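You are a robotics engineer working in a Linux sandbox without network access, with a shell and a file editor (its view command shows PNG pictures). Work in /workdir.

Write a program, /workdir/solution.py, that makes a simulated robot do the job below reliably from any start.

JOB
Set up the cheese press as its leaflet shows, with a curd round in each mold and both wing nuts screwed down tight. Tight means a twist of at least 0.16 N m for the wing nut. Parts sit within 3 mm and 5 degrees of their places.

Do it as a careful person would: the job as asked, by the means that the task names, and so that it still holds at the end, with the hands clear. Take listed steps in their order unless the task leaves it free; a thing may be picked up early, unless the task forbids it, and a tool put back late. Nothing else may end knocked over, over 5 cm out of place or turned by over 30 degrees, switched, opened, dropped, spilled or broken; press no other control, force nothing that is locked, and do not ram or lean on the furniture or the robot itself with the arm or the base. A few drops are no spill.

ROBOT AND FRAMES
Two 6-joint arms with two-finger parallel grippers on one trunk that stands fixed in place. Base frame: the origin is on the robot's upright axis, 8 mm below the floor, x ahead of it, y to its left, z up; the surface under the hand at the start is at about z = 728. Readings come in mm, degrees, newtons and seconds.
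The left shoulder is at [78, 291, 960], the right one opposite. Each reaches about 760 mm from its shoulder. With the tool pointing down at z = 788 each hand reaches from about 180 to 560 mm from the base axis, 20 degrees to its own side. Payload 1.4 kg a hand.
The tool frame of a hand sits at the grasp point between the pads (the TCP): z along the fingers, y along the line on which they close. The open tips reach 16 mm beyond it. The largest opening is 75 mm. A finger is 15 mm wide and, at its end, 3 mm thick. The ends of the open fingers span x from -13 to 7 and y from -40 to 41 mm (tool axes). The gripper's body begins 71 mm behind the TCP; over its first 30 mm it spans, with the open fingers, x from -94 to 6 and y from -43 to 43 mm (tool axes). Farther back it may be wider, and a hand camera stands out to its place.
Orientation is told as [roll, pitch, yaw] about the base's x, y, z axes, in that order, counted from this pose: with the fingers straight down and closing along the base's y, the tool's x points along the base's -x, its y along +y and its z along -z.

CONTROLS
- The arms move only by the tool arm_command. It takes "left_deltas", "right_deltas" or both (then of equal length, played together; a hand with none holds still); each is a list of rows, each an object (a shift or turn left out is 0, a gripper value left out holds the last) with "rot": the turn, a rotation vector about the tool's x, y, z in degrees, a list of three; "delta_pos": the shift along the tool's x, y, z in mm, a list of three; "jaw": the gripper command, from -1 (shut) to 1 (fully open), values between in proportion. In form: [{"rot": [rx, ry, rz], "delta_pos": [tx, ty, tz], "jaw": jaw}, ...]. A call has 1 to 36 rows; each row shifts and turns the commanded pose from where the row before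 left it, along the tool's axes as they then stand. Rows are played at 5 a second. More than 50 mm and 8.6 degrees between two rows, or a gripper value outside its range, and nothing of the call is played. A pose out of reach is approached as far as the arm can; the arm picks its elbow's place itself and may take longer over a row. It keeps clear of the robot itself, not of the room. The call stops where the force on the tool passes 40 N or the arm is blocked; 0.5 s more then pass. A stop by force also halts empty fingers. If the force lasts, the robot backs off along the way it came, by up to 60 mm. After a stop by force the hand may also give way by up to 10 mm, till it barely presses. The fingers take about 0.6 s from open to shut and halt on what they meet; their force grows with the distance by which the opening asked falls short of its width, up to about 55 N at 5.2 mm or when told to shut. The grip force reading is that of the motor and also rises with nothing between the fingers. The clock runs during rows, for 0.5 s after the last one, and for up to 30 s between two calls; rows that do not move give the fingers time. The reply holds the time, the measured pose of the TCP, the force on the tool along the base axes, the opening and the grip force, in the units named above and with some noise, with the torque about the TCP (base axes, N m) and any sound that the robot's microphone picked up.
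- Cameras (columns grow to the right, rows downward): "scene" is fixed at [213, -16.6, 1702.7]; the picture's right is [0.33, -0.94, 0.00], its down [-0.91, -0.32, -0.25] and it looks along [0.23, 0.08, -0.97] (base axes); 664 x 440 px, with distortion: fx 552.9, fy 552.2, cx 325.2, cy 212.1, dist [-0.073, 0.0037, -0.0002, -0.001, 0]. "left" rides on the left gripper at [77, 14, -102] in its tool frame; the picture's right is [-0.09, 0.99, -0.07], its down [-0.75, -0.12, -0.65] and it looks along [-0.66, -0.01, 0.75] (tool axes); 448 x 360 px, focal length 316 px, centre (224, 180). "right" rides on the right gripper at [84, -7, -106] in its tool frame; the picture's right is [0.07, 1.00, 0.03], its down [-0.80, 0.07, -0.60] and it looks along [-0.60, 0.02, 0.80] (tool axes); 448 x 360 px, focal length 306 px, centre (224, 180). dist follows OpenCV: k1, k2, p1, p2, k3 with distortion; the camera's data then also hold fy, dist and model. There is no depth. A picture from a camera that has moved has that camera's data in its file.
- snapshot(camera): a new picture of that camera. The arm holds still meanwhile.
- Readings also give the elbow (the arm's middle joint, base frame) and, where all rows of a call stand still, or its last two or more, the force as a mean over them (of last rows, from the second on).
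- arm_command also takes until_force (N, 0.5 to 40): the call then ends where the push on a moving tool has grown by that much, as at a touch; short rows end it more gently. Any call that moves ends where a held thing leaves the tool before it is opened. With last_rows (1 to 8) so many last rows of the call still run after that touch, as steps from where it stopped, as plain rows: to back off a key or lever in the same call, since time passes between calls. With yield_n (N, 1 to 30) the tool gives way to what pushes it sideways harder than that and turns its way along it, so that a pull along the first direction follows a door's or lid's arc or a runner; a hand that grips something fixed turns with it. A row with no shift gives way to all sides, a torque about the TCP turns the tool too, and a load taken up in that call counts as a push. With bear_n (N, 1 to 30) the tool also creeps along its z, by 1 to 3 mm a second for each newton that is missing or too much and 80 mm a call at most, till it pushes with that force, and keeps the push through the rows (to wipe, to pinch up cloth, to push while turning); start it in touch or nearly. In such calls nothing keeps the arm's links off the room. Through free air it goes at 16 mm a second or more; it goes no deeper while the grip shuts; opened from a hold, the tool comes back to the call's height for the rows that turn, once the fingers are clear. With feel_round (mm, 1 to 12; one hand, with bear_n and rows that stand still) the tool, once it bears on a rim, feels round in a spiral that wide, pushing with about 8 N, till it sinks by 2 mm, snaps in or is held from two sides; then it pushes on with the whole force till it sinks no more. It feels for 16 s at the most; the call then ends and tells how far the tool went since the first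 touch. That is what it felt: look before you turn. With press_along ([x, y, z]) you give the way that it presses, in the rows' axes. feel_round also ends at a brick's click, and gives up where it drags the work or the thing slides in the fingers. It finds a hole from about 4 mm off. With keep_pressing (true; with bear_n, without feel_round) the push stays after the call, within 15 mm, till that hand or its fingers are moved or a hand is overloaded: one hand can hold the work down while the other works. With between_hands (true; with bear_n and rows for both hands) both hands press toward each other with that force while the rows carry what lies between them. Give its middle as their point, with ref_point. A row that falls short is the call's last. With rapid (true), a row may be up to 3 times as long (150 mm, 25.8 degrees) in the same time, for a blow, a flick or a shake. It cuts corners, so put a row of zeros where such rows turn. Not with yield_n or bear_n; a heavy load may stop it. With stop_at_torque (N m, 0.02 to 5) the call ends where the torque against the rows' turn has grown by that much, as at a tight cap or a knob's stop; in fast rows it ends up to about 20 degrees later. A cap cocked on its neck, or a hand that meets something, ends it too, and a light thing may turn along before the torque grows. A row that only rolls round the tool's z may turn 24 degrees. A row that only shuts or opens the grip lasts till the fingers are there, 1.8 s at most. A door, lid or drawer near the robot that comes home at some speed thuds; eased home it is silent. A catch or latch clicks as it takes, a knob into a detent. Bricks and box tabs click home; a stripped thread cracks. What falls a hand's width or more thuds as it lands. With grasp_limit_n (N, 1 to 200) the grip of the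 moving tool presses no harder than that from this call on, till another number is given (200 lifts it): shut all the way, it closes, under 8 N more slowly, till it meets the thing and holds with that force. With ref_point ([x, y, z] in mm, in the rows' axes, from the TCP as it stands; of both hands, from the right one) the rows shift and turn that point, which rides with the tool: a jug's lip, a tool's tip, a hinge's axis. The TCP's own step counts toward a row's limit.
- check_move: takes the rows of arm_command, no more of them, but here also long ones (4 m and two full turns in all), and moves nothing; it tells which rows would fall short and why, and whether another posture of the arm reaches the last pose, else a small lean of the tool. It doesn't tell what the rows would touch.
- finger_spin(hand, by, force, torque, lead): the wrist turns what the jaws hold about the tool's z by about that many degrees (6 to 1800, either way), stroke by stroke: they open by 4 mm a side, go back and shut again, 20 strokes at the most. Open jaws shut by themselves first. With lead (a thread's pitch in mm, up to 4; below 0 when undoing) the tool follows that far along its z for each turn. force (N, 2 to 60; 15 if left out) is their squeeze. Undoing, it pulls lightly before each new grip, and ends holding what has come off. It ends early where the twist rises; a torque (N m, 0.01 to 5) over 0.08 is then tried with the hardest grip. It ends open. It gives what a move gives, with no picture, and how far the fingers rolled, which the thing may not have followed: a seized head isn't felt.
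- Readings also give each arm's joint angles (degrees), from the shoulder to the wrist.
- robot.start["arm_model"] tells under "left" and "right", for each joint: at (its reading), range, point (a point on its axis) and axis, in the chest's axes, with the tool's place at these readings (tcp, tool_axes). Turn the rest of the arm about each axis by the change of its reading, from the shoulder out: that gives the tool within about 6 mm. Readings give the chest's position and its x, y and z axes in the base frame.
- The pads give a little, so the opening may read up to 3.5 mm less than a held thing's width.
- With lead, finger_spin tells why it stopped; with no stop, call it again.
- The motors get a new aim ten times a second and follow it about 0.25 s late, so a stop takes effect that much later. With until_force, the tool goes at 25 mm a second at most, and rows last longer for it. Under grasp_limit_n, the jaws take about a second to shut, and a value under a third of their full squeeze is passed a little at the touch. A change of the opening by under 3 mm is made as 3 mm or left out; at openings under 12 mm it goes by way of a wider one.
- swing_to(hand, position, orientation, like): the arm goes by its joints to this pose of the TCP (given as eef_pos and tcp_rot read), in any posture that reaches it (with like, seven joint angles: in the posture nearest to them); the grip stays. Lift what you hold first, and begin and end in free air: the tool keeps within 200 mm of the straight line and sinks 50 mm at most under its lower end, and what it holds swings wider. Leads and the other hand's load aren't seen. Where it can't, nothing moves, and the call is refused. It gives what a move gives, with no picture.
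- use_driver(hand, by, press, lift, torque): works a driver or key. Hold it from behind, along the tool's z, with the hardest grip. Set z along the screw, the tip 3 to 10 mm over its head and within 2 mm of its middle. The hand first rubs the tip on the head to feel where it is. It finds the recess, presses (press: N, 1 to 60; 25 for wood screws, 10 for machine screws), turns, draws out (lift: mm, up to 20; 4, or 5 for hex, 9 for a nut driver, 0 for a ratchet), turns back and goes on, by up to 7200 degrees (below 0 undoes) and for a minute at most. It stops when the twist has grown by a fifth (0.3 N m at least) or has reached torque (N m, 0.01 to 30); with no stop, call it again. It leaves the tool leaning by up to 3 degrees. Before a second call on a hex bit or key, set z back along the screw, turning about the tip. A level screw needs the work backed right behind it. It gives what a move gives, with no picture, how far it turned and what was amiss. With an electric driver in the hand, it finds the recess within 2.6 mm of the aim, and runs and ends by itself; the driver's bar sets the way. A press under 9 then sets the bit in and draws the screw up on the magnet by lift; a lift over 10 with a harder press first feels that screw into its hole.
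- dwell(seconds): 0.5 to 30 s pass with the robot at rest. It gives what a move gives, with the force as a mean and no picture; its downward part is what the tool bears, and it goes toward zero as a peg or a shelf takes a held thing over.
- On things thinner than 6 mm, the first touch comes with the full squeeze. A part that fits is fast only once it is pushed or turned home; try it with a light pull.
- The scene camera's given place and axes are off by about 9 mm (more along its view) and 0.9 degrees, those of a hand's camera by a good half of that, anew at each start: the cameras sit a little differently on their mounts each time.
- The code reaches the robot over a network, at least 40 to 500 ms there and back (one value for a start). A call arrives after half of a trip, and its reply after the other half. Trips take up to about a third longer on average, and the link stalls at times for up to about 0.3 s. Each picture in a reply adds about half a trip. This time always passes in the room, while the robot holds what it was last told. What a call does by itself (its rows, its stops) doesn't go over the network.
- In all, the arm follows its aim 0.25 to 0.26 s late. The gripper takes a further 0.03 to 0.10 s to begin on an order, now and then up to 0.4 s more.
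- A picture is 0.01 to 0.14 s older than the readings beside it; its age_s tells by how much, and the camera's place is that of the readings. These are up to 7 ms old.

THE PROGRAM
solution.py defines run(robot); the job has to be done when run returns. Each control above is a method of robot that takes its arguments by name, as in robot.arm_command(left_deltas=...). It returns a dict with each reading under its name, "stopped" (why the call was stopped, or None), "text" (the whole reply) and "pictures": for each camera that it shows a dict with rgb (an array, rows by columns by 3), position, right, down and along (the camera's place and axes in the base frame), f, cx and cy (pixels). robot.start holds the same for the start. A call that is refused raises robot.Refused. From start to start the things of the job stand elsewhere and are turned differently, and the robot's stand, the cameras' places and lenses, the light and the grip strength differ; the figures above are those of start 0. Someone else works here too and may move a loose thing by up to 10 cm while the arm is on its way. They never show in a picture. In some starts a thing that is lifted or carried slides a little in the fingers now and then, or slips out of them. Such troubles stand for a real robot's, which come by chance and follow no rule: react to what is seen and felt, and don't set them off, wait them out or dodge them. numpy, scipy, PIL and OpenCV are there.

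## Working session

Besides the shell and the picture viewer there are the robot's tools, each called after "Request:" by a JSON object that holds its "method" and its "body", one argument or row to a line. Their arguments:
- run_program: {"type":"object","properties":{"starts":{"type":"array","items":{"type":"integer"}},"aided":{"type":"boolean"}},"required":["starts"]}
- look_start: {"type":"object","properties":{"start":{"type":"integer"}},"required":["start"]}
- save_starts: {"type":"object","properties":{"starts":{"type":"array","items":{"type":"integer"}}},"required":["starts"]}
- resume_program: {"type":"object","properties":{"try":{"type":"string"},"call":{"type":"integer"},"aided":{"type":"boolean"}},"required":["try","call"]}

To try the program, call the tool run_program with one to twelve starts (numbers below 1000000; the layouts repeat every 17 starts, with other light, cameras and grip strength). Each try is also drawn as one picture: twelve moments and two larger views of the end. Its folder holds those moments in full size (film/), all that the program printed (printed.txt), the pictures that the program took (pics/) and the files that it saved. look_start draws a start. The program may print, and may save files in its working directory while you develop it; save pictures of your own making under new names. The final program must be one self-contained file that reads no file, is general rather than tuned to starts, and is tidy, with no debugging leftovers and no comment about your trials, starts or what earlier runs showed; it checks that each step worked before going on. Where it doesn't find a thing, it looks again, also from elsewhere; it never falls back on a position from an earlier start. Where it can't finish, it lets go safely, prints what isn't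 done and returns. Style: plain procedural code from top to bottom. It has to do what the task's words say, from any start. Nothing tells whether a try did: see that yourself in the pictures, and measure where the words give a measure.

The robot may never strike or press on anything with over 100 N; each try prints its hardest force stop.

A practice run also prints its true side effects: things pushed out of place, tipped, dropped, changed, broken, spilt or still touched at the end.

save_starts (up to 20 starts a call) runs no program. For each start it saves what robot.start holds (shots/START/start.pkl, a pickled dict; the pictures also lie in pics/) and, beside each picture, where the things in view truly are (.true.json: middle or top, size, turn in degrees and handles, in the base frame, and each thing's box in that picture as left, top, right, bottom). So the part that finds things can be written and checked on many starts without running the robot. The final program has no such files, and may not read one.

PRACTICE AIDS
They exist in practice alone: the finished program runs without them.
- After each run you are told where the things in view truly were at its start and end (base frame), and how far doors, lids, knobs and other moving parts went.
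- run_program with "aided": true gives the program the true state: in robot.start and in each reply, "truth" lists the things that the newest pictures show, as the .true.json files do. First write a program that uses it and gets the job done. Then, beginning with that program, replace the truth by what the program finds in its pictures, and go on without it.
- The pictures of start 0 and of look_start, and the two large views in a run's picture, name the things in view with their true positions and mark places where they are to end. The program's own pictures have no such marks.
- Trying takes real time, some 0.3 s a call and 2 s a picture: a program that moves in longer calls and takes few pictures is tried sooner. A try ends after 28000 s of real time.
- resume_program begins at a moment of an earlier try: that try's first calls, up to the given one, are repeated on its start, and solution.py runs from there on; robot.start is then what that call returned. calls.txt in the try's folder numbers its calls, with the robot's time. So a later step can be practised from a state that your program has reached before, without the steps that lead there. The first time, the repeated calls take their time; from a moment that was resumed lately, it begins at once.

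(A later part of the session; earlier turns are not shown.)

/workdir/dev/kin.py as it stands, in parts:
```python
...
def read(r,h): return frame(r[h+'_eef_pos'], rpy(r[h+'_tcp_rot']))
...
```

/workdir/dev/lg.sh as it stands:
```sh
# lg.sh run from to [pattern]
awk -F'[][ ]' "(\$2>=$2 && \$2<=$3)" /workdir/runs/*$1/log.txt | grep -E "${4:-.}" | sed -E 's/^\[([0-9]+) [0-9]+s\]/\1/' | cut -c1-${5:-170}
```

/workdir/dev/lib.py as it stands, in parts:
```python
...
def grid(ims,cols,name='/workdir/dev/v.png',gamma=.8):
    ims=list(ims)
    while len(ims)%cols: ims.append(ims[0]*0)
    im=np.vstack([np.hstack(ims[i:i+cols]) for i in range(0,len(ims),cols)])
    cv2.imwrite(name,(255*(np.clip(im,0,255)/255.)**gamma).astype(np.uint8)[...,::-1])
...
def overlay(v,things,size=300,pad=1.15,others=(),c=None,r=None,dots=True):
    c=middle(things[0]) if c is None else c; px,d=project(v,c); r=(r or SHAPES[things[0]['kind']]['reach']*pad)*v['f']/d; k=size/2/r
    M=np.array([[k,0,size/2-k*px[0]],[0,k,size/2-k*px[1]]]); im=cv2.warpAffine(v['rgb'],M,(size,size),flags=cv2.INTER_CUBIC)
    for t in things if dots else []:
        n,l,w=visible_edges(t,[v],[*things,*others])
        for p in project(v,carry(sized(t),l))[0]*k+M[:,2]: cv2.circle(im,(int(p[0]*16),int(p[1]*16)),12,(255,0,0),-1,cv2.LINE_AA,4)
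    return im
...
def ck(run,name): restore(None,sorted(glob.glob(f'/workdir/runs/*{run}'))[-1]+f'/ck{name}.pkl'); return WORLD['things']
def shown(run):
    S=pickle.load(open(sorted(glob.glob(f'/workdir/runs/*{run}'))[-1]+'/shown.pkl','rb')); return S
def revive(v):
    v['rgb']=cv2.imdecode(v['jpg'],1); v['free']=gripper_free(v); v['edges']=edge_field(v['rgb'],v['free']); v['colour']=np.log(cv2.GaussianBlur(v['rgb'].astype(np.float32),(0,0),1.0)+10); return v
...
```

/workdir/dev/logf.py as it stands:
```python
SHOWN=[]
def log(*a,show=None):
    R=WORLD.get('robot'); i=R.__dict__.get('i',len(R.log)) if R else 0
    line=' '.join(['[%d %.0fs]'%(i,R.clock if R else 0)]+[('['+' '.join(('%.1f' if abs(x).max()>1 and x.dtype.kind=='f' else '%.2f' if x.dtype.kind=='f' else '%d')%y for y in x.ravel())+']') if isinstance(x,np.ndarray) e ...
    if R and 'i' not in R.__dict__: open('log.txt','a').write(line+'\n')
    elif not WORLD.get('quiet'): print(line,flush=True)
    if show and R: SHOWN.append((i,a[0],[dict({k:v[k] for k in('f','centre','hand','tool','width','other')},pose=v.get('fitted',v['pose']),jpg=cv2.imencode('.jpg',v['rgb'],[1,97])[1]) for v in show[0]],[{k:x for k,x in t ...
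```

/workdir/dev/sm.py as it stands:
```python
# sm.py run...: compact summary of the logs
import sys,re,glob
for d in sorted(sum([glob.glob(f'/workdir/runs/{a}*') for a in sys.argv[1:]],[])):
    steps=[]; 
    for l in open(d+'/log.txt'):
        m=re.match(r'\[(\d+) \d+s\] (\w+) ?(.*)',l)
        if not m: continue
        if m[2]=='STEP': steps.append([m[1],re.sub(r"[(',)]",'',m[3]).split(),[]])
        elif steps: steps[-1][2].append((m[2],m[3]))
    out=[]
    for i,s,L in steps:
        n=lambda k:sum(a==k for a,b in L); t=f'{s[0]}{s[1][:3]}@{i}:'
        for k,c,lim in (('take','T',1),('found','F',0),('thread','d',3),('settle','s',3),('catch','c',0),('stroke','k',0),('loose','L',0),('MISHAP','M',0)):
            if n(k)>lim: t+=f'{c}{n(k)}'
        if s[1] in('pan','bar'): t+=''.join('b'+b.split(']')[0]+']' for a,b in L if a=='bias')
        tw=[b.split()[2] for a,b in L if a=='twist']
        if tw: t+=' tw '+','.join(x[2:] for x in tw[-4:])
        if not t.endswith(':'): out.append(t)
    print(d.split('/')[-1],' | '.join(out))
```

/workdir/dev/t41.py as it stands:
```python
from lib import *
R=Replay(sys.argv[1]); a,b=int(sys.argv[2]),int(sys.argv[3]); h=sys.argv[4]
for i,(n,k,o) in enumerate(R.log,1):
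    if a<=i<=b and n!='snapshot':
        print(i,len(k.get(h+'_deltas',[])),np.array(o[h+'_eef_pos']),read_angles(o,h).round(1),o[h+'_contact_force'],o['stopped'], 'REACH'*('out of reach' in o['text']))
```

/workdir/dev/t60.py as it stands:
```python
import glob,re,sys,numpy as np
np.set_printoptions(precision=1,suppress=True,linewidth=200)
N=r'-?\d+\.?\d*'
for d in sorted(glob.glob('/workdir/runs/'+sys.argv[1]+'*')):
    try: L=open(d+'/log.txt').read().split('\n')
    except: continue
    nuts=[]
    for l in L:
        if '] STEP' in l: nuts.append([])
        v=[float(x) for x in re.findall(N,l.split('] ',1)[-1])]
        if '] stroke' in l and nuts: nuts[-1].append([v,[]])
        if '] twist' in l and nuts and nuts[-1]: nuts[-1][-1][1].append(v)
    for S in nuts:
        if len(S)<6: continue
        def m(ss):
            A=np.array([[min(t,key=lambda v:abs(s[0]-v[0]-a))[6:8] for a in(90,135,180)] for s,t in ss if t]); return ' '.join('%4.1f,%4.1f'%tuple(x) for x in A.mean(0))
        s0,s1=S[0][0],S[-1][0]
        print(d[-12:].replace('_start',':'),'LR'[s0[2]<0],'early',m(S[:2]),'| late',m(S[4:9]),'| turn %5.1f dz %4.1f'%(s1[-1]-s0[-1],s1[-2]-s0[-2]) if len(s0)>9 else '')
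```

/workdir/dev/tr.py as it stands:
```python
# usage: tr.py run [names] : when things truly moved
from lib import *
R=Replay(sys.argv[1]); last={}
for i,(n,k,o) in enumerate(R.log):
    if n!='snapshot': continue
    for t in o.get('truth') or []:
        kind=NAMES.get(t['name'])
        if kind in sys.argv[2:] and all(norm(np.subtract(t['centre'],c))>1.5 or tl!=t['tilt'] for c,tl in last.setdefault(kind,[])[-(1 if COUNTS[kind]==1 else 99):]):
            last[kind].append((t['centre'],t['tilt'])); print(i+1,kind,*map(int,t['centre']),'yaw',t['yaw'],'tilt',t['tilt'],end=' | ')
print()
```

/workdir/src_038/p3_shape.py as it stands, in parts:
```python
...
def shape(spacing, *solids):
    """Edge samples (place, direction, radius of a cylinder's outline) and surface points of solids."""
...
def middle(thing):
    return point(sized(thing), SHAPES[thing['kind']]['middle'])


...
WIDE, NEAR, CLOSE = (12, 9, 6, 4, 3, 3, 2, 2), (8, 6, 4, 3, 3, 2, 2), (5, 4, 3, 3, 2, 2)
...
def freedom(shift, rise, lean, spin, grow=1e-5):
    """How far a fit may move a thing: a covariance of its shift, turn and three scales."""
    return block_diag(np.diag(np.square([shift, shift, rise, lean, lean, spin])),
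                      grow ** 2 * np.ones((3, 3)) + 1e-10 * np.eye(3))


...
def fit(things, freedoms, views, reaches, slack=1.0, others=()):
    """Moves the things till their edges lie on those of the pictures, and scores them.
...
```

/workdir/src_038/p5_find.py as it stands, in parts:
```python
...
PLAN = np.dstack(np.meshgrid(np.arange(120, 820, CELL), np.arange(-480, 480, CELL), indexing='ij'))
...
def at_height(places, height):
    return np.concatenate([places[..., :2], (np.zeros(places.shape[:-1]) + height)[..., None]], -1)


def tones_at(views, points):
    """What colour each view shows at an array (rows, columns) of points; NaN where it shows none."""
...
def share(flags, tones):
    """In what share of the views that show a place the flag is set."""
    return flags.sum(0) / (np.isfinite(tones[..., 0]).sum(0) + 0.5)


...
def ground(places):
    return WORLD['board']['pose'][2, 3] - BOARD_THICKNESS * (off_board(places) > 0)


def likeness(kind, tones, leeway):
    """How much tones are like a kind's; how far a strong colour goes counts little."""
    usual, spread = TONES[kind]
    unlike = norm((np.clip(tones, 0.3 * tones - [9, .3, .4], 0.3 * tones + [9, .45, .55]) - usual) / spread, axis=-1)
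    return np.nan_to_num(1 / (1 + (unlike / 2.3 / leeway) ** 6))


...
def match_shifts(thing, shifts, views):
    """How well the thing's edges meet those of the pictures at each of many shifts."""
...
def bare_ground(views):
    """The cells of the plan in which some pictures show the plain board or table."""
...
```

Request:
{"method": "run_program", "body": {
  "starts": [170,186,166,174],
  "aided": true
}}

```text
start 170: the program ran to its end; ended at 1738 s after 778 calls; force stops 0; side effects: none; picture: runs/038_start170/film.png
truly, at the start (base frame, mm): press base middle [468.0, -3.0, 829.0], turned -97.0 degrees; drip pan middle [350.0, 17.0, 752.0], turned 83.0 degrees; pressure bar middle [234.0, -2.0, 750.0], turned -97.0 degrees; curd round middle [386.0, 215.0, 760.0], turned 84.0 degrees; cheese mold middle [575.0, 203.0, 764.0], turned -162.0 degrees; wooden follower middle [567.0, 111.0, 756.0], turned -108.0 degrees; blue spring middle [455.0, 128.0, 754.0], turned 167.0 degrees; thick washer middle [311.0, 205.0, 746.0], turned -27.0 degrees; curd round middle [452.0, -211.0, 760.0], turned -65.0 degrees; cheese mold middle [562.0, -147.0, 766.0], turned -108.0 degrees; wooden follower middle [346.0, -187.0, 762.0], turned -1.0 degrees; blue spring middle [264.0, -142.0, 754.0], turned -14.0 degrees; thick washer middle [285.0, -180.0, 746.0], turned -134.0 degrees; wing nut middle [245.0, 138.0, 750.0], turned -119.0 degrees; wing nut middle [289.0, -242.0, 752.0], turned 33.0 degrees; blue work board middle [376.0, 9.0, 735.0], turned -90.0 degrees
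truly, at the end (base frame, mm): press base middle [329.0, 0.0, 829.0], turned -91.0 degrees; drip pan middle [441.0, 249.0, 777.0], turned 118.0 degrees; pressure bar middle [234.0, -2.0, 750.0], turned -97.0 degrees; curd round middle [386.0, 215.0, 760.0], turned 84.0 degrees; cheese mold middle [575.0, 203.0, 764.0], turned -162.0 degrees; wooden follower middle [567.0, 111.0, 756.0], turned -108.0 degrees; blue spring middle [455.0, 128.0, 754.0], turned 167.0 degrees; curd round middle [452.0, -211.0, 760.0], turned -65.0 degrees; cheese mold middle [563.0, -147.0, 766.0], turned -108.0 degrees; wooden follower middle [346.0, -187.0, 762.0], turned -1.0 degrees; blue spring middle [264.0, -142.0, 754.0], turned -14.0 degrees; thick washer middle [285.0, -180.0, 746.0], turned -134.0 degrees; wing nut middle [247.0, 141.0, 749.0], turned -119.0 degrees; wing nut middle [289.0, -242.0, 752.0], turned 33.0 degrees; napkin middle [280.0, -374.0, 748.0], its own corners [[359.0, -297.0, 773.0], [201.0, -307.0, 742.0], [210.0, -439.0, 733.0], [365.0, -410.0, 739.0]], 24% lying open; folded red t-shirt middle [312.0, 412.0, 760.0], turned -89.0 degrees
Mishap at step 1: a pan is not where it was.
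Mishap at step 3: no pan is to be seen.
Mishap at step 4: no pan is to be seen.
Mishap at step 5: no pan is to be seen.
Mishap at step 6: no pan is to be seen.
Mishap at step 7: no pan is to be seen.
Mishap at step 8: no pan is to be seen.
Mishap at step 9: no pan is to be seen.
Mishap at step 10: no pan is to be seen.
Mishap at step 11: no pan is to be seen.
Not done: the pan
Not done: the left curd
Not done: the right curd
Not done: the left mold
Not done: the right mold
Not done: the left follower
Not done: the right follower
Not done: the bar
Not done: the left spring
Not done: the right spring
Not done: the left washer
Not done: the right washer
Not done: the left nut
Not done: the right nut
real 2805 s, robot 1401 s

start 186: the program ran to its end; ended at 2600 s after 1334 calls; force stops 0; side effects: none; picture: runs/038_start186/film.png
truly, at the start (base frame, mm): press base middle [536.0, 103.0, 824.0], turned -82.0 degrees; drip pan middle [403.0, 121.0, 750.0], turned 86.0 degrees; pressure bar middle [328.0, 103.0, 748.0], turned 85.0 degrees; curd round middle [345.0, 287.0, 757.0], turned -16.0 degrees; cheese mold middle [556.0, 294.0, 768.0], turned -39.0 degrees; wooden follower middle [454.0, 260.0, 759.0], turned -76.0 degrees; blue spring middle [602.0, 201.0, 752.0], turned -82.0 degrees; thick washer middle [464.0, 371.0, 743.0], turned 133.0 degrees; curd round middle [506.0, -170.0, 753.0], turned -73.0 degrees; cheese mold middle [628.0, -94.0, 768.0], turned -36.0 degrees; wooden follower middle [644.0, 137.0, 754.0], turned 119.0 degrees; blue spring middle [347.0, -18.0, 752.0], turned 36.0 degrees; thick washer middle [328.0, -98.0, 743.0], turned 108.0 degrees; wing nut middle [266.0, 233.0, 735.0], turned -50.0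 degrees; wing nut middle [359.0, -101.0, 747.0], turned 78.0 degrees; blue work board middle [453.0, 119.0, 733.0], turned -89.0 degrees
truly, at the end (base frame, mm): press base middle [343.0, -3.0, 824.0], turned -90.0 degrees; drip pan middle [344.0, -2.0, 776.0], turned 90.0 degrees; pressure bar middle [344.0, -3.0, 858.0], turned 90.0 degrees; cheese mold middle [345.0, 31.0, 798.0], turned -169.0 degrees; wooden follower middle [344.0, 32.0, 829.0], turned -109.0 degrees; blue spring middle [343.0, -87.0, 879.0], turned -130.0 degrees; thick washer middle [344.0, 80.0, 895.0], turned 25.0 degrees; cheese mold middle [344.0, -36.0, 798.0], turned -61.0 degrees; wooden follower middle [346.0, -36.0, 829.0], turned 76.0 degrees; blue spring middle [345.0, 80.0, 879.0], turned 47.0 degrees; thick washer middle [342.0, -86.0, 895.0], turned 67.0 degrees; wing nut middle [343.0, -87.0, 910.0], turned -101.0 degrees; wing nut middle [344.0, 81.0, 910.0], turned 13.0 degrees; pepper shaker middle [316.0, -417.0, 756.0], turned -158.0 degrees; salt shaker middle [373.0, -396.0, 756.0], turned -179.0 degrees; jam pot lid middle [320.0, -488.0, 742.0], turned 152.0 degrees
   [924 1752s] arm_command left hand out of reach, approached as far as the arm can: row 5 (row 5: the arm would meet the robot's body; short by 3.0 mm and 2.0 degrees) | left joints allow a turn about the tool's z of: [60.0, 0.0]
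Mishap at step 16: a nut could not be picked up.
The press is set up and both wing nuts are tight.
real 4267 s, robot 3890 s

start 166: the program ran to its end; ended at 2353 s after 1059 calls; force stops 0; side effects: none; picture: runs/038_start166/film.png
truly, at the start (base frame, mm): press base middle [554.0, -36.0, 823.0], turned 4.0 degrees; drip pan middle [366.0, -40.0, 747.0], turned 82.0 degrees; pressure bar middle [266.0, -46.0, 745.0], turned 88.0 degrees; curd round middle [207.0, 155.0, 749.0], turned 163.0 degrees; cheese mold middle [550.0, 125.0, 766.0], turned -99.0 degrees; wooden follower middle [322.0, -201.0, 757.0], turned 147.0 degrees; blue spring middle [352.0, 70.0, 749.0], turned 162.0 degrees; thick washer middle [492.0, 103.0, 740.0], turned -111.0 degrees; curd round middle [341.0, 131.0, 755.0], turned 146.0 degrees; cheese mold middle [538.0, -217.0, 766.0], turned -42.0 degrees; wooden follower middle [424.0, -300.0, 757.0], turned -45.0 degrees; blue spring middle [272.0, -189.0, 749.0], turned -146.0 degrees; thick washer middle [269.0, -241.0, 740.0], turned -9.0 degrees; wing nut middle [280.0, 184.0, 744.0], turned 102.0 degrees; wing nut middle [292.0, -272.0, 746.0], turned 9.0 degrees; blue work board middle [392.0, -49.0, 730.0], turned -92.0 degrees
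truly, at the end (base frame, mm): press base middle [351.0, -19.0, 825.0], turned -91.0 degrees; drip pan middle [351.0, -19.0, 775.0], turned 89.0 degrees; pressure bar middle [266.0, -46.0, 745.0], turned 88.0 degrees; cheese mold middle [550.0, 125.0, 766.0], turned -99.0 degrees; wooden follower middle [322.0, -201.0, 757.0], turned 147.0 degrees; blue spring middle [436.0, 173.0, 749.0], turned -173.0 degrees; thick washer middle [492.0, 103.0, 740.0], turned -111.0 degrees; curd round middle [351.0, 15.0, 790.0], turned 71.0 degrees; cheese mold middle [538.0, -217.0, 766.0], turned -42.0 degrees; wooden follower middle [419.0, -280.0, 757.0], turned -17.0 degrees; blue spring middle [272.0, -189.0, 749.0], turned -146.0 degrees; thick washer middle [269.0, -241.0, 740.0], turned -9.0 degrees; wing nut middle [279.0, 186.0, 744.0], turned 102.0 degrees; wing nut middle [292.0, -272.0, 746.0], turned 9.0 degrees; folded red t-shirt middle [336.0, 354.0, 755.0], turned -90.0 degrees; napkin middle [308.0, -431.0, 744.0], its own corners [[383.0, -390.0, 729.0], [232.0, -349.0, 729.0], [258.0, -500.0, 729.0], [385.0, -513.0, 758.0]], 26% lying open
   [201 352s] arm_command left joints allow a turn about the tool's z of: [150.0, -90.0] | stopped in row 6 (left hand): the held thing left the tool; the commanded pose is now the measured one
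Mishap at step 3: the curd slipped out of the fingers.
   [202 353s] arm_command left joints allow a turn about the tool's z of: [150.0, -90.0] | heard: thud, thud
Mishap at step 5: a curd is not where it was.
Mishap at step 6: no hand gets at a curd.
Mishap at step 7: a curd is not where it was.
   [607 1306s] arm_command right joints allow a turn about the tool's z of: [200.0, -40.0] | stopped in row 3 (right hand): the held thing left the tool; the commanded pose is now the measured one
Mishap at step 8: the curd slipped out of the fingers.
   [693 1504s] arm_command right joints allow a turn about the tool's z of: [230.0, -10.0] | stopped in row 3 (right hand): the held thing left the tool; the commanded pose is now the measured one
Mishap at step 9: the curd slipped out of the fingers.
Mishap at step 10: a curd is not where it was.
Mishap at step 11: no hand gets at a curd.
Mishap at step 12: a curd is not where it was.
Mishap at step 13: a curd is not where it was.
Not done: the right curd
Not done: the left mold
Not done: the right mold
Not done: the left follower
Not done: the right follower
Not done: the bar
Not done: the left spring
Not done: the right spring
Not done: the left washer
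Not done: the right washer
Not done: the left nut
Not done: the right nut
real 3008 s, robot 2324 s

start 174: the program ran to its end; ended at 2164 s after 1260 calls; force stops 0; side effects: none; picture: runs/038_start174/film.png
truly, at the start (base frame, mm): press base middle [554.0, 124.0, 811.0], turned -95.0 degrees; drip pan middle [399.0, 113.0, 737.0], turned -35.0 degrees; pressure bar middle [295.0, 91.0, 735.0], turned 102.0 degrees; curd round middle [437.0, 349.0, 745.0], turned -106.0 degrees; cheese mold middle [596.0, 301.0, 755.0], turned 9.0 degrees; wooden follower middle [263.0, 240.0, 747.0], turned -20.0 degrees; blue spring middle [348.0, 65.0, 739.0], turned 175.0 degrees; thick washer middle [274.0, 304.0, 731.0], turned 143.0 degrees; curd round middle [413.0, -62.0, 745.0], turned 150.0 degrees; cheese mold middle [662.0, -82.0, 752.0], turned 38.0 degrees; wooden follower middle [652.0, 69.0, 742.0], turned 130.0 degrees; blue spring middle [336.0, -31.0, 739.0], turned 13.0 degrees; thick washer middle [350.0, -89.0, 731.0], turned 15.0 degrees; wing nut middle [555.0, 330.0, 735.0], turned 63.0 degrees; wing nut middle [333.0, -143.0, 737.0], turned 47.0 degrees; pepper shaker middle [320.0, -430.0, 746.0], turned 147.0 degrees
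truly, at the end (base frame, mm): press base middle [331.0, 25.0, 811.0], turned -100.0 degrees; drip pan middle [330.0, 24.0, 763.0], turned -100.0 degrees; pressure bar middle [331.0, 24.0, 844.0], turned 80.0 degrees; cheese mold middle [335.0, 56.0, 785.0], turned -106.0 degrees; wooden follower middle [335.0, 56.0, 816.0], turned -46.0 degrees; blue spring middle [345.0, 104.0, 864.0], turned 178.0 degrees; thick washer middle [345.0, 105.0, 880.0], turned 33.0 degrees; cheese mold middle [324.0, -8.0, 785.0], turned 118.0 degrees; wooden follower middle [325.0, -8.0, 816.0], turned 122.0 degrees; blue spring middle [317.0, -55.0, 864.0], turned -16.0 degrees; thick washer middle [316.0, -56.0, 880.0], turned 59.0 degrees; wing nut middle [317.0, -56.0, 895.0], turned 169.0 degrees; wing nut middle [345.0, 106.0, 895.0], turned -64.0 degrees; pepper shaker middle [320.0, -430.0, 746.0], turned 147.0 degrees; folded red t-shirt middle [355.0, 493.0, 747.0], turned -84.0 degrees; folded yellow t-shirt middle [353.0, 497.0, 725.0], turned -87.0 degrees
Mishap at step 11: the left arm does not reach.
The press is set up and both wing nuts are tight.
real 3782 s, robot 3507 s
```

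```bash
cd /workdir/dev; python t60.py 038; bash lg.sh 038_start170 50 160 '' 170 | head -30; python tr.py 038_start170 pan | head -12 | cut -c1-200
```

```text
038:174 L early -0.3, 0.3 -0.2, 0.8 -0.5, 0.7 | late -0.6, 0.5 -0.2, 0.9  0.0, 1.3 | turn   0.1 dz  0.7
038:174 R early -0.2, 0.0 -0.1, 0.0  0.0, 0.9 | late -0.3,-0.0  0.1, 0.2 -0.0, 0.1 | turn  -1.0 dz  0.4
038:186 L early  1.1,-0.6  1.1, 0.7  0.4, 0.8 | late  0.5,-0.6 -0.1,-0.1  0.0,-0.4 | turn   0.3 dz  0.6
038:186 R early  0.1,-0.3  0.0, 0.3 -0.4, 1.2 | late -0.1,-0.3  0.0,-0.1 -0.4,-0.0 | turn   1.3 dz -0.6
54 stock 1.017 bas61 pan55 bar71 cur69 cur69 mol52 mol51 fol69 fol48 spr60 spr51 was65 was64 nut49 nut47
54 ck0=54
54 STEP 1 base
54 spot [318.0 -3.0 738.4] ['pan']
54 take pan [338.5 13.7 749.5] tilt 1 left 94 -10.8 [0.02 -0.00 -1.00] 
57 still pan [-1.6 -1.1 -0.3] [0.63 0.62 0.60 0.61 0.47 0.54 0.35] 345 0.999
59 still pan [0.66 -0.59 -0.06] [0.61 0.60 0.61 0.47 0.54 0.35 0.34] 324 0.999
62 at [1.0 -1.9 0.2]
63 closed pan 2.00 3.05
66 grip pan [0.18 0.25 -0.35] [-1.0 0.4 -0.6] [0.40] [282]
66 spots pan left -2 [468.0 192.0] tipped 0
68 grip pan [-0.2 0.3 -1.2] [-1.1 0.1 -0.2] [0.44] [282]
73 down [3.6 -0.6 12.1] [-2.6 0.3 12.9]
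74 down [3.6 -0.6 11.6] [-2.3 -0.2 16.0]
75 down [3.6 -0.7 11.2] [-3.3 -0.3 17.6]
76 down [5.9 -2.1 8.3] [-3.6 0.4 18.0]
82 moved pan [2.5 -4.0 0.1] [0.4 -0.0 1.3] [0.16 0.00] [359 0]
90 found (array([441.3 , 234.65, 748.78]), '1 0.17') (array([571.1 , 230.94, 737.08]), '1 0.15')
90 MISHAP a pan is not where it was
147 ck1=147
147 STEP 2 base
147 spot [318.0 -3.0 738.4] []
147 direct -4.1
147 take base [455.3 -6.4 827.5] tilt 0 left 364 -4.1 [0.17 -0.02 -0.98] 
149 still base [1.4 2.2 0.0] [0.72 0.67 0.85 0.78 0.76 0.74 0.63] 118 1.000
151 still base [-0.1 -2.4 0.1] [0.66 0.85 0.78 0.75 0.74 0.64 0.72] 99 1.000
152 at [-1.0 1.2 0.5]
153 closed base 7.00 6.71
156 grip base [0.68 0.58 0.32] [-0.23 0.16 0.17] [0.72] [77]
156 goal left -1.9 [318.0 -3.0 738.4]
4 pan 350 17 752 yaw 83.0 tilt 0 | 57 pan 357 84 752 yaw 83.0 tilt 0 | 66 pan 356 84 793 yaw 83.0 tilt 1 | 68 pan 438 261 800 yaw 122.0 tilt 1 | 81 pan 441 249 777 yaw 118.0 tilt 33 | 
```

```bash
cd /workdir/dev; bash lg.sh 038_start166 50 860 'take|MISHAP|found|closed|STEP|spot|\] at|grip|stock' 150 | head -90; python tr.py 038_start166 curd | head -30 | cut -c1-160
```

```text
54 stock 1.021 bas64 pan56 bar75 cur72 cur62 mol63 mol63 fol72 fol67 spr61 spr61 was68 was67 nut51 nut50
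54 STEP 1 base
54 spot [354.0 -12.0 732.0] ['pan', 'spring']
54 take pan [367.0 -34.6 743.8] tilt 1 right 59 -8.5 [0.01 0.00 -1.00] 
62 at [-2.7 -3.0 -3.1]
63 closed pan 2.10 3.06
66 grip pan [-0.59 0.06 0.29] [0.65 0.23 -0.34] [0.64] [289]
66 spots pan right -2 [408.0 -216.0] tipped 0
68 grip pan [-0.4 0.4 3.6] [-1.4 -2.2 0.0] [0.68] [291]
77 take spring [351.6 75.3 744.6] tilt 1 left 11 -7.2 [0.01 0.00 -1.00] 
85 at [-1.6 -2.0 -0.4]
86 closed spring 16.00 17.36
89 grip spring [-0.97 -0.08 0.03] [-0.1 -1.2 -0.0] [0.61] [25]
89 spots spring left -2 [432.0 180.0] tipped 0
91 grip spring [-0.24 -0.17 0.00] [0.17 0.12 0.00] [0.55] [25]
100 take base [554.7 -27.1 819.0] tilt 1 right 362 -5.2 [-0.06 0.50 -0.87] 
108 at [1.1 -0.2 -1.3]
109 closed base 6.90 6.74
112 grip base [-0.2 1.5 1.2] [-0.61 -0.21 0.35] [0.81] [56]
117 grip base [-0.27 0.54 -0.13] [-0.15 0.48 -0.02] [0.80 0.48] [56 227]
129 STEP 2 ('pan', 0)
129 take pan [407.8 -218.0 742.7] tilt 0 right 44 -12.9 [0.12 0.12 -0.98] 
137 at [1.6 -0.2 0.8]
138 closed pan 2.10 3.06
141 grip pan [-0.34 -0.02 0.23] [0.26 0.39 -0.05] [0.62] [288]
192 STEP 3 ('curd', 33.8)
192 take curd [205.1 157.3 745.1] tilt 20 left 15 -10.2 [-0.34 -0.01 -0.94] 
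198 at [0.88 -0.98 0.28]
199 closed curd 41.70 46.98
201 MISHAP the curd slipped out of the fingers
265 STEP 4 ('curd', 33.8)
265 take curd [338.9 135.9 750.9] tilt 0 left 11 -5.7 [0.00 0.00 -1.00] 
270 at [0.2 0.1 -1.2]
271 closed curd 41.90 46.98
274 grip curd [0.17 0.11 0.64] [-0.26 0.65 -0.09] [0.77] [55]
291 STEP 5 ('curd', -33.8)
291 take curd [430.2 -294.0 745.9] tilt 23 right 11 -5.7 [0.11 0.38 -0.92] 
302 found (array([ 432.51, -295.91,  745.28]), '25 0.26') (array([ 418.55, -422.77,  744.93]), '93 0.25')
302 take curd [432.5 -295.9 745.3] tilt 25 right 11 -5.9 [0.07 0.41 -0.91] 
312 found (array([ 432.68, -295.94,  744.16]), '20 0.27') (array([ 413.34, -423.38,  745.26]), '92 0.26')
312 take curd [432.7 -295.9 744.2] tilt 20 right 34 -8.2 [0.08 0.32 -0.94] 
323 found (array([ 433.42, -294.04,  743.44]), '15 0.27') (array([ 413.32, -423.82,  745.58]), '92 0.26')
323 take curd [433.4 -294.0 743.4] tilt 15 right 11 -5.4 [0.01 0.25 -0.97] 
336 found (array([ 432.05, -296.05,  744.36]), '21 0.26') (array([ 453.32, -393.73,  744.05]), '92 0.25')
336 take curd [432.1 -296.0 744.4] tilt 21 right 9 -8.2 [0.28 0.11 -0.95] 
346 found (array([ 432.23, -296.5 ,  743.95]), '20 0.26') (array([ 456.37, -395.87,  743.59]), '89 0.25')
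346 take curd [432.2 -296.5 744.0] tilt 20 right 11 -10.7 [0.05 0.34 -0.94] 
356 found (array([ 433.38, -294.2 ,  743.66]), '14 0.26') (array([ 413.34, -424.86,  745.14]), '89 0.25')
356 take curd [433.4 -294.2 743.7] tilt 14 right 9 -8.5 [0.10 -0.09 -0.99] 
366 found (array([ 418.93, -423.08,  744.46]), '92 0.27') (array([ 432.32, -295.7 ,  745.54]), '25 0.26')
366 MISHAP a curd is not where it was
429 STEP 6 ('curd', -33.8)
429 take curd [131.6 234.8 743.9] tilt 89 left 0 -inf [-0.15 0.99 0.01] AWKWARD
429 MISHAP no hand gets at a curd
489 STEP 7 ('curd', -33.8)
489 take curd [430.0 -295.2 745.7] tilt 22 right 9 -9.5 [0.03 0.02 -1.00] 
499 found (array([ 432.02, -296.2 ,  745.09]), '25 0.27') (array([ 413.25, -422.9 ,  744.4 ]), '92 0.26')
499 take curd [432.0 -296.2 745.1] tilt 25 right 11 -10.9 [0.04 0.42 -0.91] 
512 found (array([ 433.3 , -295.65,  744.56]), '20 0.31') (array([ 456.22, -391.8 ,  744.56]), '90 0.28')
512 take curd [433.3 -295.7 744.6] tilt 20 right 11 -11.4 [-0.05 0.33 -0.94] 
523 found (array([ 432.5 , -295.82,  745.41]), '25 0.27') (array([ 412.81, -424.02,  742.54]), '92 0.27')
523 take curd [432.5 -295.8 745.4] tilt 25 right 14 -9.1 [-0.21 -0.02 -0.98] 
533 found (array([ 456.57, -391.52,  745.53]), '89 0.29') (array([ 432.63, -295.71,  744.11]), '19 0.26')
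533 MISHAP a curd is not where it was
598 STEP 8 ('curd', -33.8)
598 take curd [431.0 -294.7 746.1] tilt 21 right 14 -9.2 [0.09 -0.17 -0.98] 
605 at [-1.7 -4.5 -1.7]
606 closed curd 36.70 46.98
608 MISHAP the curd slipped out of the fingers
676 STEP 9 ('curd', -33.8)
676 take curd [429.8 -291.5 744.9] tilt 17 right 10 -11.4 [0.29 0.30 -0.91] 
686 found (array([ 431.78, -293.33,  746.08]), '24 0.27') (array([ 413.1 , -394.03,  744.19]), '92 0.25')
686 take curd [431.8 -293.3 746.1] tilt 24 right 15 -11.1 [0.31 -0.19 -0.93] 
691 at [-0.1 1.4 -0.3]
692 closed curd 36.70 46.98
694 MISHAP the curd slipped out of the fingers
760 STEP 10 ('curd', -33.8)
760 take curd [242.7 -363.5 739.3] tilt 5 right 11 -5.9 [0.03 -0.09 -1.00] 
770 found (array([ 239.65, -363.6 ,  736.8 ]), '4 0.23') (array([ 156.43, -424.45,  741.75]), '88 0.21')
770 MISHAP a curd is not where it was
835 STEP 11 ('curd', -33.8)
835 take curd [143.0 299.6 743.5] tilt 90 left 0 -inf [-0.14 0.99 -0.00] AWKWARD
835 MISHAP no hand gets at a curd
4 curd 207 155 749 yaw 163.0 tilt 21 | 4 curd 341 131 755 yaw 146.0 tilt 0 | 211 curd 102 199 69 yaw -167.0 tilt 90 | 274 curd 341 130 800 yaw 145.0 tilt 1 | 27
```

```bash
cd /workdir/dev; python sm.py 038 | grep '174\|186'; bash lg.sh 038_start186 895 1130 'take|MISHAP|found|closed|STEP|\] at|grip|still' 130 | head -50;  n=$(grep MISHAP ../runs/038_start174/log.txt | head -1 | sed 's/\[\([0-9]*\).*/\1/'); bash lg.sh 038_start174 $((n-25)) $((n+20)) 'take|MISHAP|found|closed|STEP|\] at|grip|still|goal|thread|spots|moved' 150 | head -20
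```

```text
038_start170 1bas@54:F1M1 | 3pan@174:L1M1 | 4pan@242:L1M1 | 5pan@308:L1M1 | 6pan@374:L1M1 | 7pan@440:L1M1 | 8pan@508:L1M1 | 9pan@574:L1M1 | 10pan@640:L1M1 | 11pan@706:L1M1
038_start174 1bas@54:T6 | 2pan@187:d5b[-0.18 -0.72 0.27] | 4cur@265:s6 | 5mol@310:T2F1 | 6mol@362:T2 | 7fol@415:d4 | 8fol@459:s10 | 9bar@526:d4b[0.08 0.89 0.50] | 11spr@605:s4L1M1 | 13was@755:d5 | 15nut@829:c1 | 16nut@860:k11 tw 26,31,30,35 | 17nut@1015:T2s4c2 | 18nut@1104:k11 tw 12,28,38,35
038_start186 1bas@54:T6 | 2pan@199:d6b[-0.02 -0.18 0.09] | 9bar@439:b[-0.8 1.0 -1.7] | 14nut@604:c1 | 15nut@633:k14 tw 11,25,31,35 | 16nut@823:T7F7L1M1 | 17nut@998:T6F4c1 | 18nut@1114:k14 tw 09,24,34,35
895 still nut [-0.09 -0.78 0.26] [0.30 0.64 0.46 0.50 0.52] 86 1.002
897 still nut [-0.58 0.76 0.15] [0.29 0.64 0.46 0.50 0.54 0.59] 75 1.003
900 at [-0.1 7.0 -6.1]
910 found (array([253.31, 231.44, 726.48]), '97 0.33') (array([275.93, 358.17, 738.17]), '102 0.22')
910 take nut [253.3 231.4 726.5] tilt 97 right 49 -15.1 [-0.28 0.38 -0.88] 
912 still nut [-1.0 -2.3 -0.1] [0.38 0.32 0.32 0.36 0.26] 86 1.002
920 found (array([253.61, 233.17, 726.84]), '102 0.35') (array([217.31, 330.01, 727.14]), '8 0.21')
920 take nut [253.6 233.2 726.8] tilt 102 left 72 -18.4 [0.09 0.20 -0.98] 
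923 still nut [-0.1 -1.1 -0.1] [0.57 0.43 0.39 0.45 0.36] 89 0.996
926 still nut [0.80 0.68 -0.25] [0.59 0.51 0.43 0.52 0.40 0.45] 81 0.995
935 found (array([252.65, 231.36, 727.27]), '93 0.28') (array([283.25, 113.55, 737.35]), '81 0.26')
935 MISHAP a nut could not be picked up
998 STEP 17 ('nut', -84.4)
998 take nut [254.9 233.3 724.3] tilt 94 left 73 -21.7 [0.09 0.02 -1.00] 
1000 still nut [-0.1 1.1 0.1] [0.37 0.32 0.28 0.26 0.29 0.26 0.27] 85 1.002
1008 found (array([252.86, 232.33, 725.97]), '96 0.27') (array([221.48, 183.08, 727.78]), '2 0.25')
1008 take nut [252.9 232.3 726.0] tilt 96 right 50 -19.4 [-0.23 0.35 -0.91] 
1011 still nut [2.7 0.9 -1.0] [0.33 0.34 0.25 0.17 0.29] 86 1.004
1019 found (array([253.21, 232.26, 726.87]), '96 0.34') (array([264.82, 235.5 , 726.37]), '90 0.25')
1019 take nut [253.2 232.3 726.9] tilt 96 right 73 -19.5 [-0.07 0.19 -0.98] 
1021 still nut [-0.8 -1.4 1.1] [0.47 0.28 0.40 0.41 0.39] 68 0.995
1023 still nut [0.9 1.4 0.0] [0.53 0.44 0.38 0.47 0.37 0.45] 84 0.995
1032 found (array([253.21, 232.02, 726.49]), '95 0.32') (array([234.35, 233.03, 724.2 ]), '86 0.20')
1032 take nut [253.2 232.0 726.5] tilt 95 right 73 -24.9 [-0.09 0.18 -0.98] 
1034 still nut [-0.56 -0.87 0.22] [0.35 0.47 0.35 0.37 0.33] 89 0.998
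1036 still nut [5.5 7.6 -0.8] [0.60] 81 1.019
1045 found (array([257.07, 238.63, 726.67]), '91 0.45') (array([236.7 , 249.39, 725.52]), '92 0.20')
1045 take nut [257.1 238.6 726.7] tilt 91 left 1804 -16.4 [0.24 -0.30 -0.92] AWKWARD
1048 still nut [-1.8 -0.8 0.2] [0.45 0.48 0.51 0.50 0.43] 89 1.003
1050 still nut [0.32 0.08 -0.11] [0.44 0.48 0.49 0.51 0.44 0.43] 87 1.003
1053 at [2.3 -1.8 -0.4]
1054 closed nut 13.40 12.37
1057 grip nut [-1.0 -0.5 -0.3] [0.5 2.7 -1.2] [0.49] [51]
1059 grip nut [-0.32 0.19 0.19] [-0.19 -0.79 -0.77] [0.51] [52]
1061 still nut [0.5 -1.4 -0.1] [0.53 0.58] 32 0.998
1063 still nut [0.84 -0.49 -0.00] [0.53 0.59 0.70] 33 0.997
1064 at [-0.6 -0.8 -1.3]
1065 closed nut 38.80 39.57
1070 grip nut [-0.35 -0.14 -0.09] [0.02 0.10 -0.44] [0.66 0.40] [64 63]
1073 grip nut [0.02 -0.17 -0.10] [0.31 0.98 0.05] [0.63] [78]
1082 take nut [494.2 -106.6 740.3] tilt 0 right 10 -3.7 [0.00 0.00 -1.00] 
1084 still nut [-0.3 1.1 0.4] [0.51 0.00 0.49] 91 1.002
1086 still nut [0.44 0.43 0.16] [0.52 0.00 0.50 0.56] 90 1.003
1087 at [-0.25 -0.35 0.07]
1088 closed nut 38.80 39.57
1091 grip nut [0.68 0.41 0.01] [-0.3 1.1 0.2] [0.63] [77]
1114 STEP 18 ('nut', -84.4)
622 thread [-0.6 0.1 7.0]
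626 thread [1.3 2.1 -5.9]
642 MISHAP the left arm does not reach
648 grip spring [-0.60 0.14 -0.09] [0.08 -0.26 0.13] [0.63] [19]
649 spots spring left -2 [372.0 216.0] tipped 0
651 grip spring [-0.63 -0.10 -0.17] [-0.07 0.22 -0.07] [0.60] [23]
660 moved spring [-4.5 2.1 0.7] [-0.45 -0.14 0.07] [0.73 0.00] [55 0]
```

```bash
cd /workdir/dev; cat > t64.py <<'E'
import glob,re,collections,numpy as np
D=collections.defaultdict(list)
for d in sorted(glob.glob('/workdir/runs/03*')):
    try: L=open(d+'/log.txt').read().split('\n')
    except: continue
    for p,l in zip(L,L[1:]):
        m=re.match(r'\[(\d+) \d+s\] still (\w+) \[(.*?)\] \[(.*?)\]',l)
        if m and '] take' in p:
            s=np.array(m[4].split(),float)
            if len(s)>2 and s[-1]>=.3: D[m[2]].append((round(s[-1]/np.median(s[:-1]),2),s[-1],d[-12:].replace('_start',':')+':'+m[1]))
for k,v in D.items(): print(k,len(v),' '.join('%.2f(%.2f %s)'%x for x in sorted(v)[:4]),'| <0.75:',sum(x[0]<.75 for x in v))
E
python t64.py
```

```text
pan 48 0.58(0.35 038:170:57) 0.95(0.61 033:147:57) 0.97(0.63 032:144:57) 0.98(0.59 033:147:397) | <0.75: 1
base 28 0.82(0.54 035:145:136) 0.84(0.63 038:170:149) 0.88(0.63 034:149:185) 0.89(0.67 034:151:100) | <0.75: 0
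curd 51 0.86(0.46 033:147:812) 0.86(0.58 034:143:222) 0.90(0.70 033:150:172) 0.91(0.58 033:150:213) | <0.75: 0
mold 47 0.79(0.52 036:163:301) 0.80(0.41 033:152:373) 0.80(0.46 038:174:313) 0.88(0.50 032:138:318) | <0.75: 0
follower 43 0.68(0.52 033:150:377) 0.70(0.54 036:167:428) 0.77(0.55 035:160:375) 0.77(0.62 034:151:390) | <0.75: 2
bar 40 0.92(0.72 033:147:1008) 0.95(0.74 033:152:77) 0.95(0.81 034:149:523) 0.97(0.76 032:136:358) | <0.75: 0
spring 55 0.70(0.37 035:160:497) 0.77(0.49 034:149:606) 0.79(0.48 034:148:470) 0.84(0.53 038:174:720) | <0.75: 1
washer 51 0.68(0.48 032:144:517) 0.81(0.60 036:167:605) 0.81(0.66 032:136:467) 0.84(0.64 033:150:981) | <0.75: 1
nut 80 0.53(0.30 032:136:561) 0.66(0.39 038:174:832) 0.78(0.37 032:141:654) 0.82(0.36 038:186:923) | <0.75: 2
```

```bash
cd /workdir/dev; cat > t65.py <<'E'
from lib import *
import warnings; warnings.simplefilter('ignore')
ck('038_start186',16); S=[s for s in shown('038_start186') if s[1]=='found' and s[0]>820]
true=S[-1][3][0]; ims=[]
for s in S:
    V=[revive(v) for v in s[2]]
    for v in V: v['jacobian']=np.zeros((6,6))
    t=dict(s[3][0]); u=dict(true); fit([u],[freedom(6,3,8,10)],V,CLOSE)
    rough=match_shifts(u,np.zeros((1,3)),V)[0]
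    cell=np.unravel_index(norm(PLAN-middle(u)[:2],axis=-1).argmin(),PLAN.shape[:2])
    pts=at_height(PLAN,ground(PLAN)+7); tones=tones_at(V,pts); lk=ndimage.gaussian_filter(share(likeness('nut',tones,1.5),tones),2/3)
    print(s[0],middle(t),'%.2f rough %.2f col %.2f'%(t['score'],t['rough'],t['colour']),t['pose'][:3,2],'| true',middle(u),'%.2f rough %.2f'%(u['score'],rough),u['pose'][:3,2],u['pose'][2,0].round(2),'bare %.2f like %.2f'%(bare_ground(V)[cell],lk[cell]),ground(middle(u)).round(1))
    if s in (S[5],): ims+=[overlay(v,[t],240,c=middle(t),r=35) for v in V]+[overlay(v,[u],240,c=middle(t),r=35) for v in V]
grid(ims,4)
E
sed -i 's/if s in (S\[5\],)/if s is S[5]/' t65.py; python t65.py
```

```text
840 [261.82 231.64 726.76] 0.35 rough 0.36 col 0.98 [-0.77 -0.64  0.01] | true [259.17 236.94 728.37] 0.17 rough 0.22 [-0.65 -0.76  0.02] 0.38 bare 0.00 like 0.87 718.5
857 [261.41 231.82 726.5 ] 0.37 rough 0.38 col 0.97 [-0.76 -0.64  0.02] | true [257.08 238.16 728.38] 0.16 rough 0.18 [-0.5  -0.86 -0.03] 0.25 bare 0.00 like 0.87 718.5
875 [262.96 232.25 726.54] 0.50 rough 0.46 col 0.96 [-0.76 -0.65  0.01] | true [258.01 240.04 726.28] 0.15 rough 0.20 [-0.72 -0.69 -0.06] 0.3 bare 0.00 like 0.87 718.5
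893 [262.97 234.57 725.93] 0.47 rough 0.41 col 0.96 [-0.77 -0.63 -0.05] | true [256.61 238.96 724.02] 0.19 rough 0.19 [-0.74 -0.68 -0.  ] 0.3 bare 0.00 like 0.85 718.5
910 [253.31 231.44 726.48] 0.32 rough 0.33 col 0.88 [-0.65 -0.75 -0.11] | true [258.55 236.47 728.88] 0.24 rough 0.23 [-0.61 -0.79  0.02] 0.28 bare 0.00 like 0.84 718.5
920 [253.61 233.17 726.84] 0.36 rough 0.33 col 0.87 [-0.67 -0.72 -0.21] | true [259.69 237.82 727.26] 0.23 rough 0.21 [-0.62 -0.78 -0.08] 0.19 bare 0.00 like 0.84 718.5
935 [252.65 231.36 727.27] 0.26 rough 0.31 col 0.92 [-0.69 -0.72 -0.05] | true [259.23 238.27 727.86] 0.21 rough 0.22 [-0.58 -0.81 -0.05] 0.24 bare 0.00 like 0.85 718.5
1008 [252.86 232.33 725.97] 0.25 rough 0.29 col 0.93 [-0.69 -0.72 -0.11] | true [259.62 238.3  727.85] 0.21 rough 0.23 [-0.56 -0.82 -0.1 ] 0.28 bare 0.00 like 0.85 718.5
1019 [253.21 232.26 726.87] 0.34 rough 0.35 col 0.88 [-0.64 -0.76 -0.1 ] | true [260.66 237.7  726.14] 0.25 rough 0.25 [-0.62 -0.78 -0.1 ] 0.15 bare 0.00 like 0.84 718.5
1032 [253.21 232.02 726.49] 0.31 rough 0.34 col 0.87 [-0.63 -0.77 -0.08] | true [260.76 237.64 726.46] 0.26 rough 0.27 [-0.62 -0.78 -0.11] 0.22 bare 0.00 like 0.83 718.5
1045 [257.07 238.63 726.67] 0.48 rough 0.43 col 0.95 [-0.65 -0.76 -0.02] | true [257.03 237.8  727.99] 0.47 rough 0.50 [-0.65 -0.76 -0.02] 0.3 bare 0.00 like 0.73 718.5
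```

View /workdir/dev/v.png

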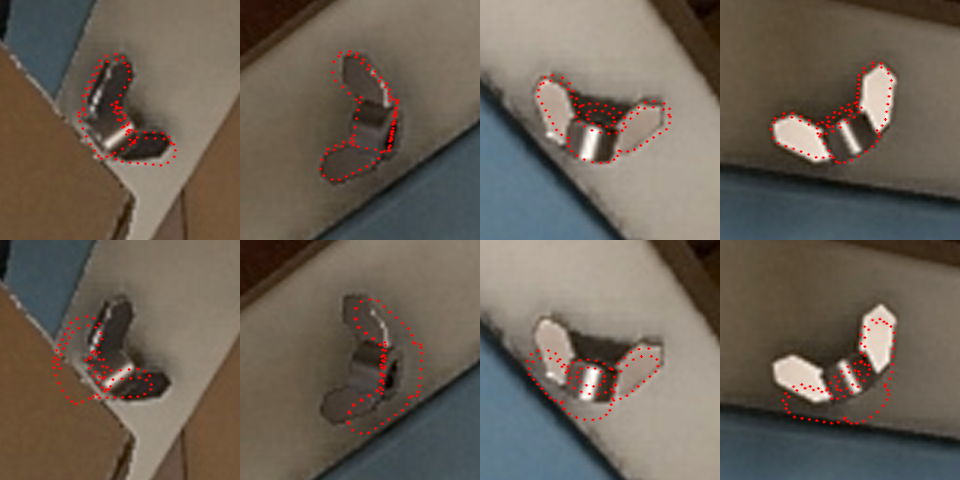

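```bash
cd /workdir/dev; python tr.py 038_start186 nut | tr '|' '\n' | awk '$3<280' | tr '\n' '|' | cut -c1-900; echo; bash lg.sh 038_start186 822 900 'take|MISHAP|closed|STEP|\] at|grip|still' 130 | head -30; python t41.py 038_start186 895 902 left
```

```text
4 nut 266 233 735 yaw -50.0 tilt 90 | 887 nut 266 236 735 yaw -49.0 tilt 90 | 904 nut 258 234 735 yaw -47.0 tilt 123 | 1036 nut 260 240 735 yaw -41.0 tilt 90 | 1057 nut 258 246 781 yaw -38.0 tilt 92 | |

823 STEP 16 ('nut', -84.4)
823 take nut [262.9 231.9 726.5] tilt 89 left 1755 -16.9 [0.01 0.06 -1.00] AWKWARD
825 still nut [-0.07 -0.02 0.21] [0.35 0.32 0.30 0.52 0.45 0.45 0.39] 85 1.004
827 still nut [-0.57 0.06 0.42] [0.31 0.30 0.52 0.44 0.45 0.42 0.36] 73 1.009
830 at [0.4 -0.3 -7.0]
840 take nut [261.8 231.6 726.8] tilt 89 left 1755 -18.5 [0.01 0.07 -1.00] AWKWARD
842 still nut [0.86 0.17 0.17] [0.29 0.41 0.30 0.37 0.40] 85 1.001
844 still nut [0.23 0.36 0.28] [0.30 0.39 0.29 0.37 0.41 0.42] 74 1.003
847 at [3.2 -1.3 -6.7]
857 take nut [261.4 231.8 726.5] tilt 89 right 1232 -19.6 [-0.32 0.38 -0.87] AWKWARD
860 still nut [-1.2 1.2 0.2] [0.34 0.38 0.44 0.30 0.37] 87 1.000
862 still nut [-0.4 1.3 0.1] [0.35 0.38 0.43 0.30 0.39 0.41] 74 0.997
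865 at [-1.7 -3.1 -7.3]
875 take nut [263.0 232.3 726.5] tilt 89 right 1830 -22.8 [-0.14 0.24 -0.96] AWKWARD
877 still nut [0.41 -0.92 -0.20] [0.55 0.55 0.45 0.46 0.53] 87 0.997
879 still nut [-0.58 0.49 -0.12] [0.53 0.55 0.46 0.45 0.53 0.58] 76 0.997
882 at [1.8 6.4 -7.9]
893 take nut [263.0 234.6 725.9] tilt 93 right 1805 -28.3 [-0.04 0.22 -0.97] AWKWARD
895 still nut [-0.09 -0.78 0.26] [0.30 0.64 0.46 0.50 0.52] 86 1.002
897 still nut [-0.58 0.76 0.15] [0.29 0.64 0.46 0.50 0.54 0.59] 75 1.003
900 at [-0.1 7.0 -6.1]
896 0 [ 199.   361.8 1015.8] [ 23.7 -23.3  23.9  -8.8   0.7   1.7] [1.2, -1.2, -2.1] None 
898 0 [ 199.   361.8 1015.8] [ 23.7 -23.3  23.9  -8.8   0.7   1.7] [0.1, -1.8, -3.1] None 
899 0 [ 199.   361.8 1015.8] [ 23.7 -23.3  23.9  -8.8   0.7   1.7] [-0.4, -0.9, -2.1] None 
900 0 [ 199.   361.8 1015.8] [ 23.7 -23.3  23.9  -8.8   0.7   1.7] [0.4, -0.7, -1.8] None 
901 0 [ 199.   361.8 1015.8] [ 23.7 -23.3  23.9  -8.8   0.7   1.7] [-0.6, -1.1, -3.2] None 
902 0 [ 199.   361.8 1015.8] [ 23.7 -23.3  23.9  -8.8   0.7   1.7] [0.0, -1.6, -3.4] None 
```

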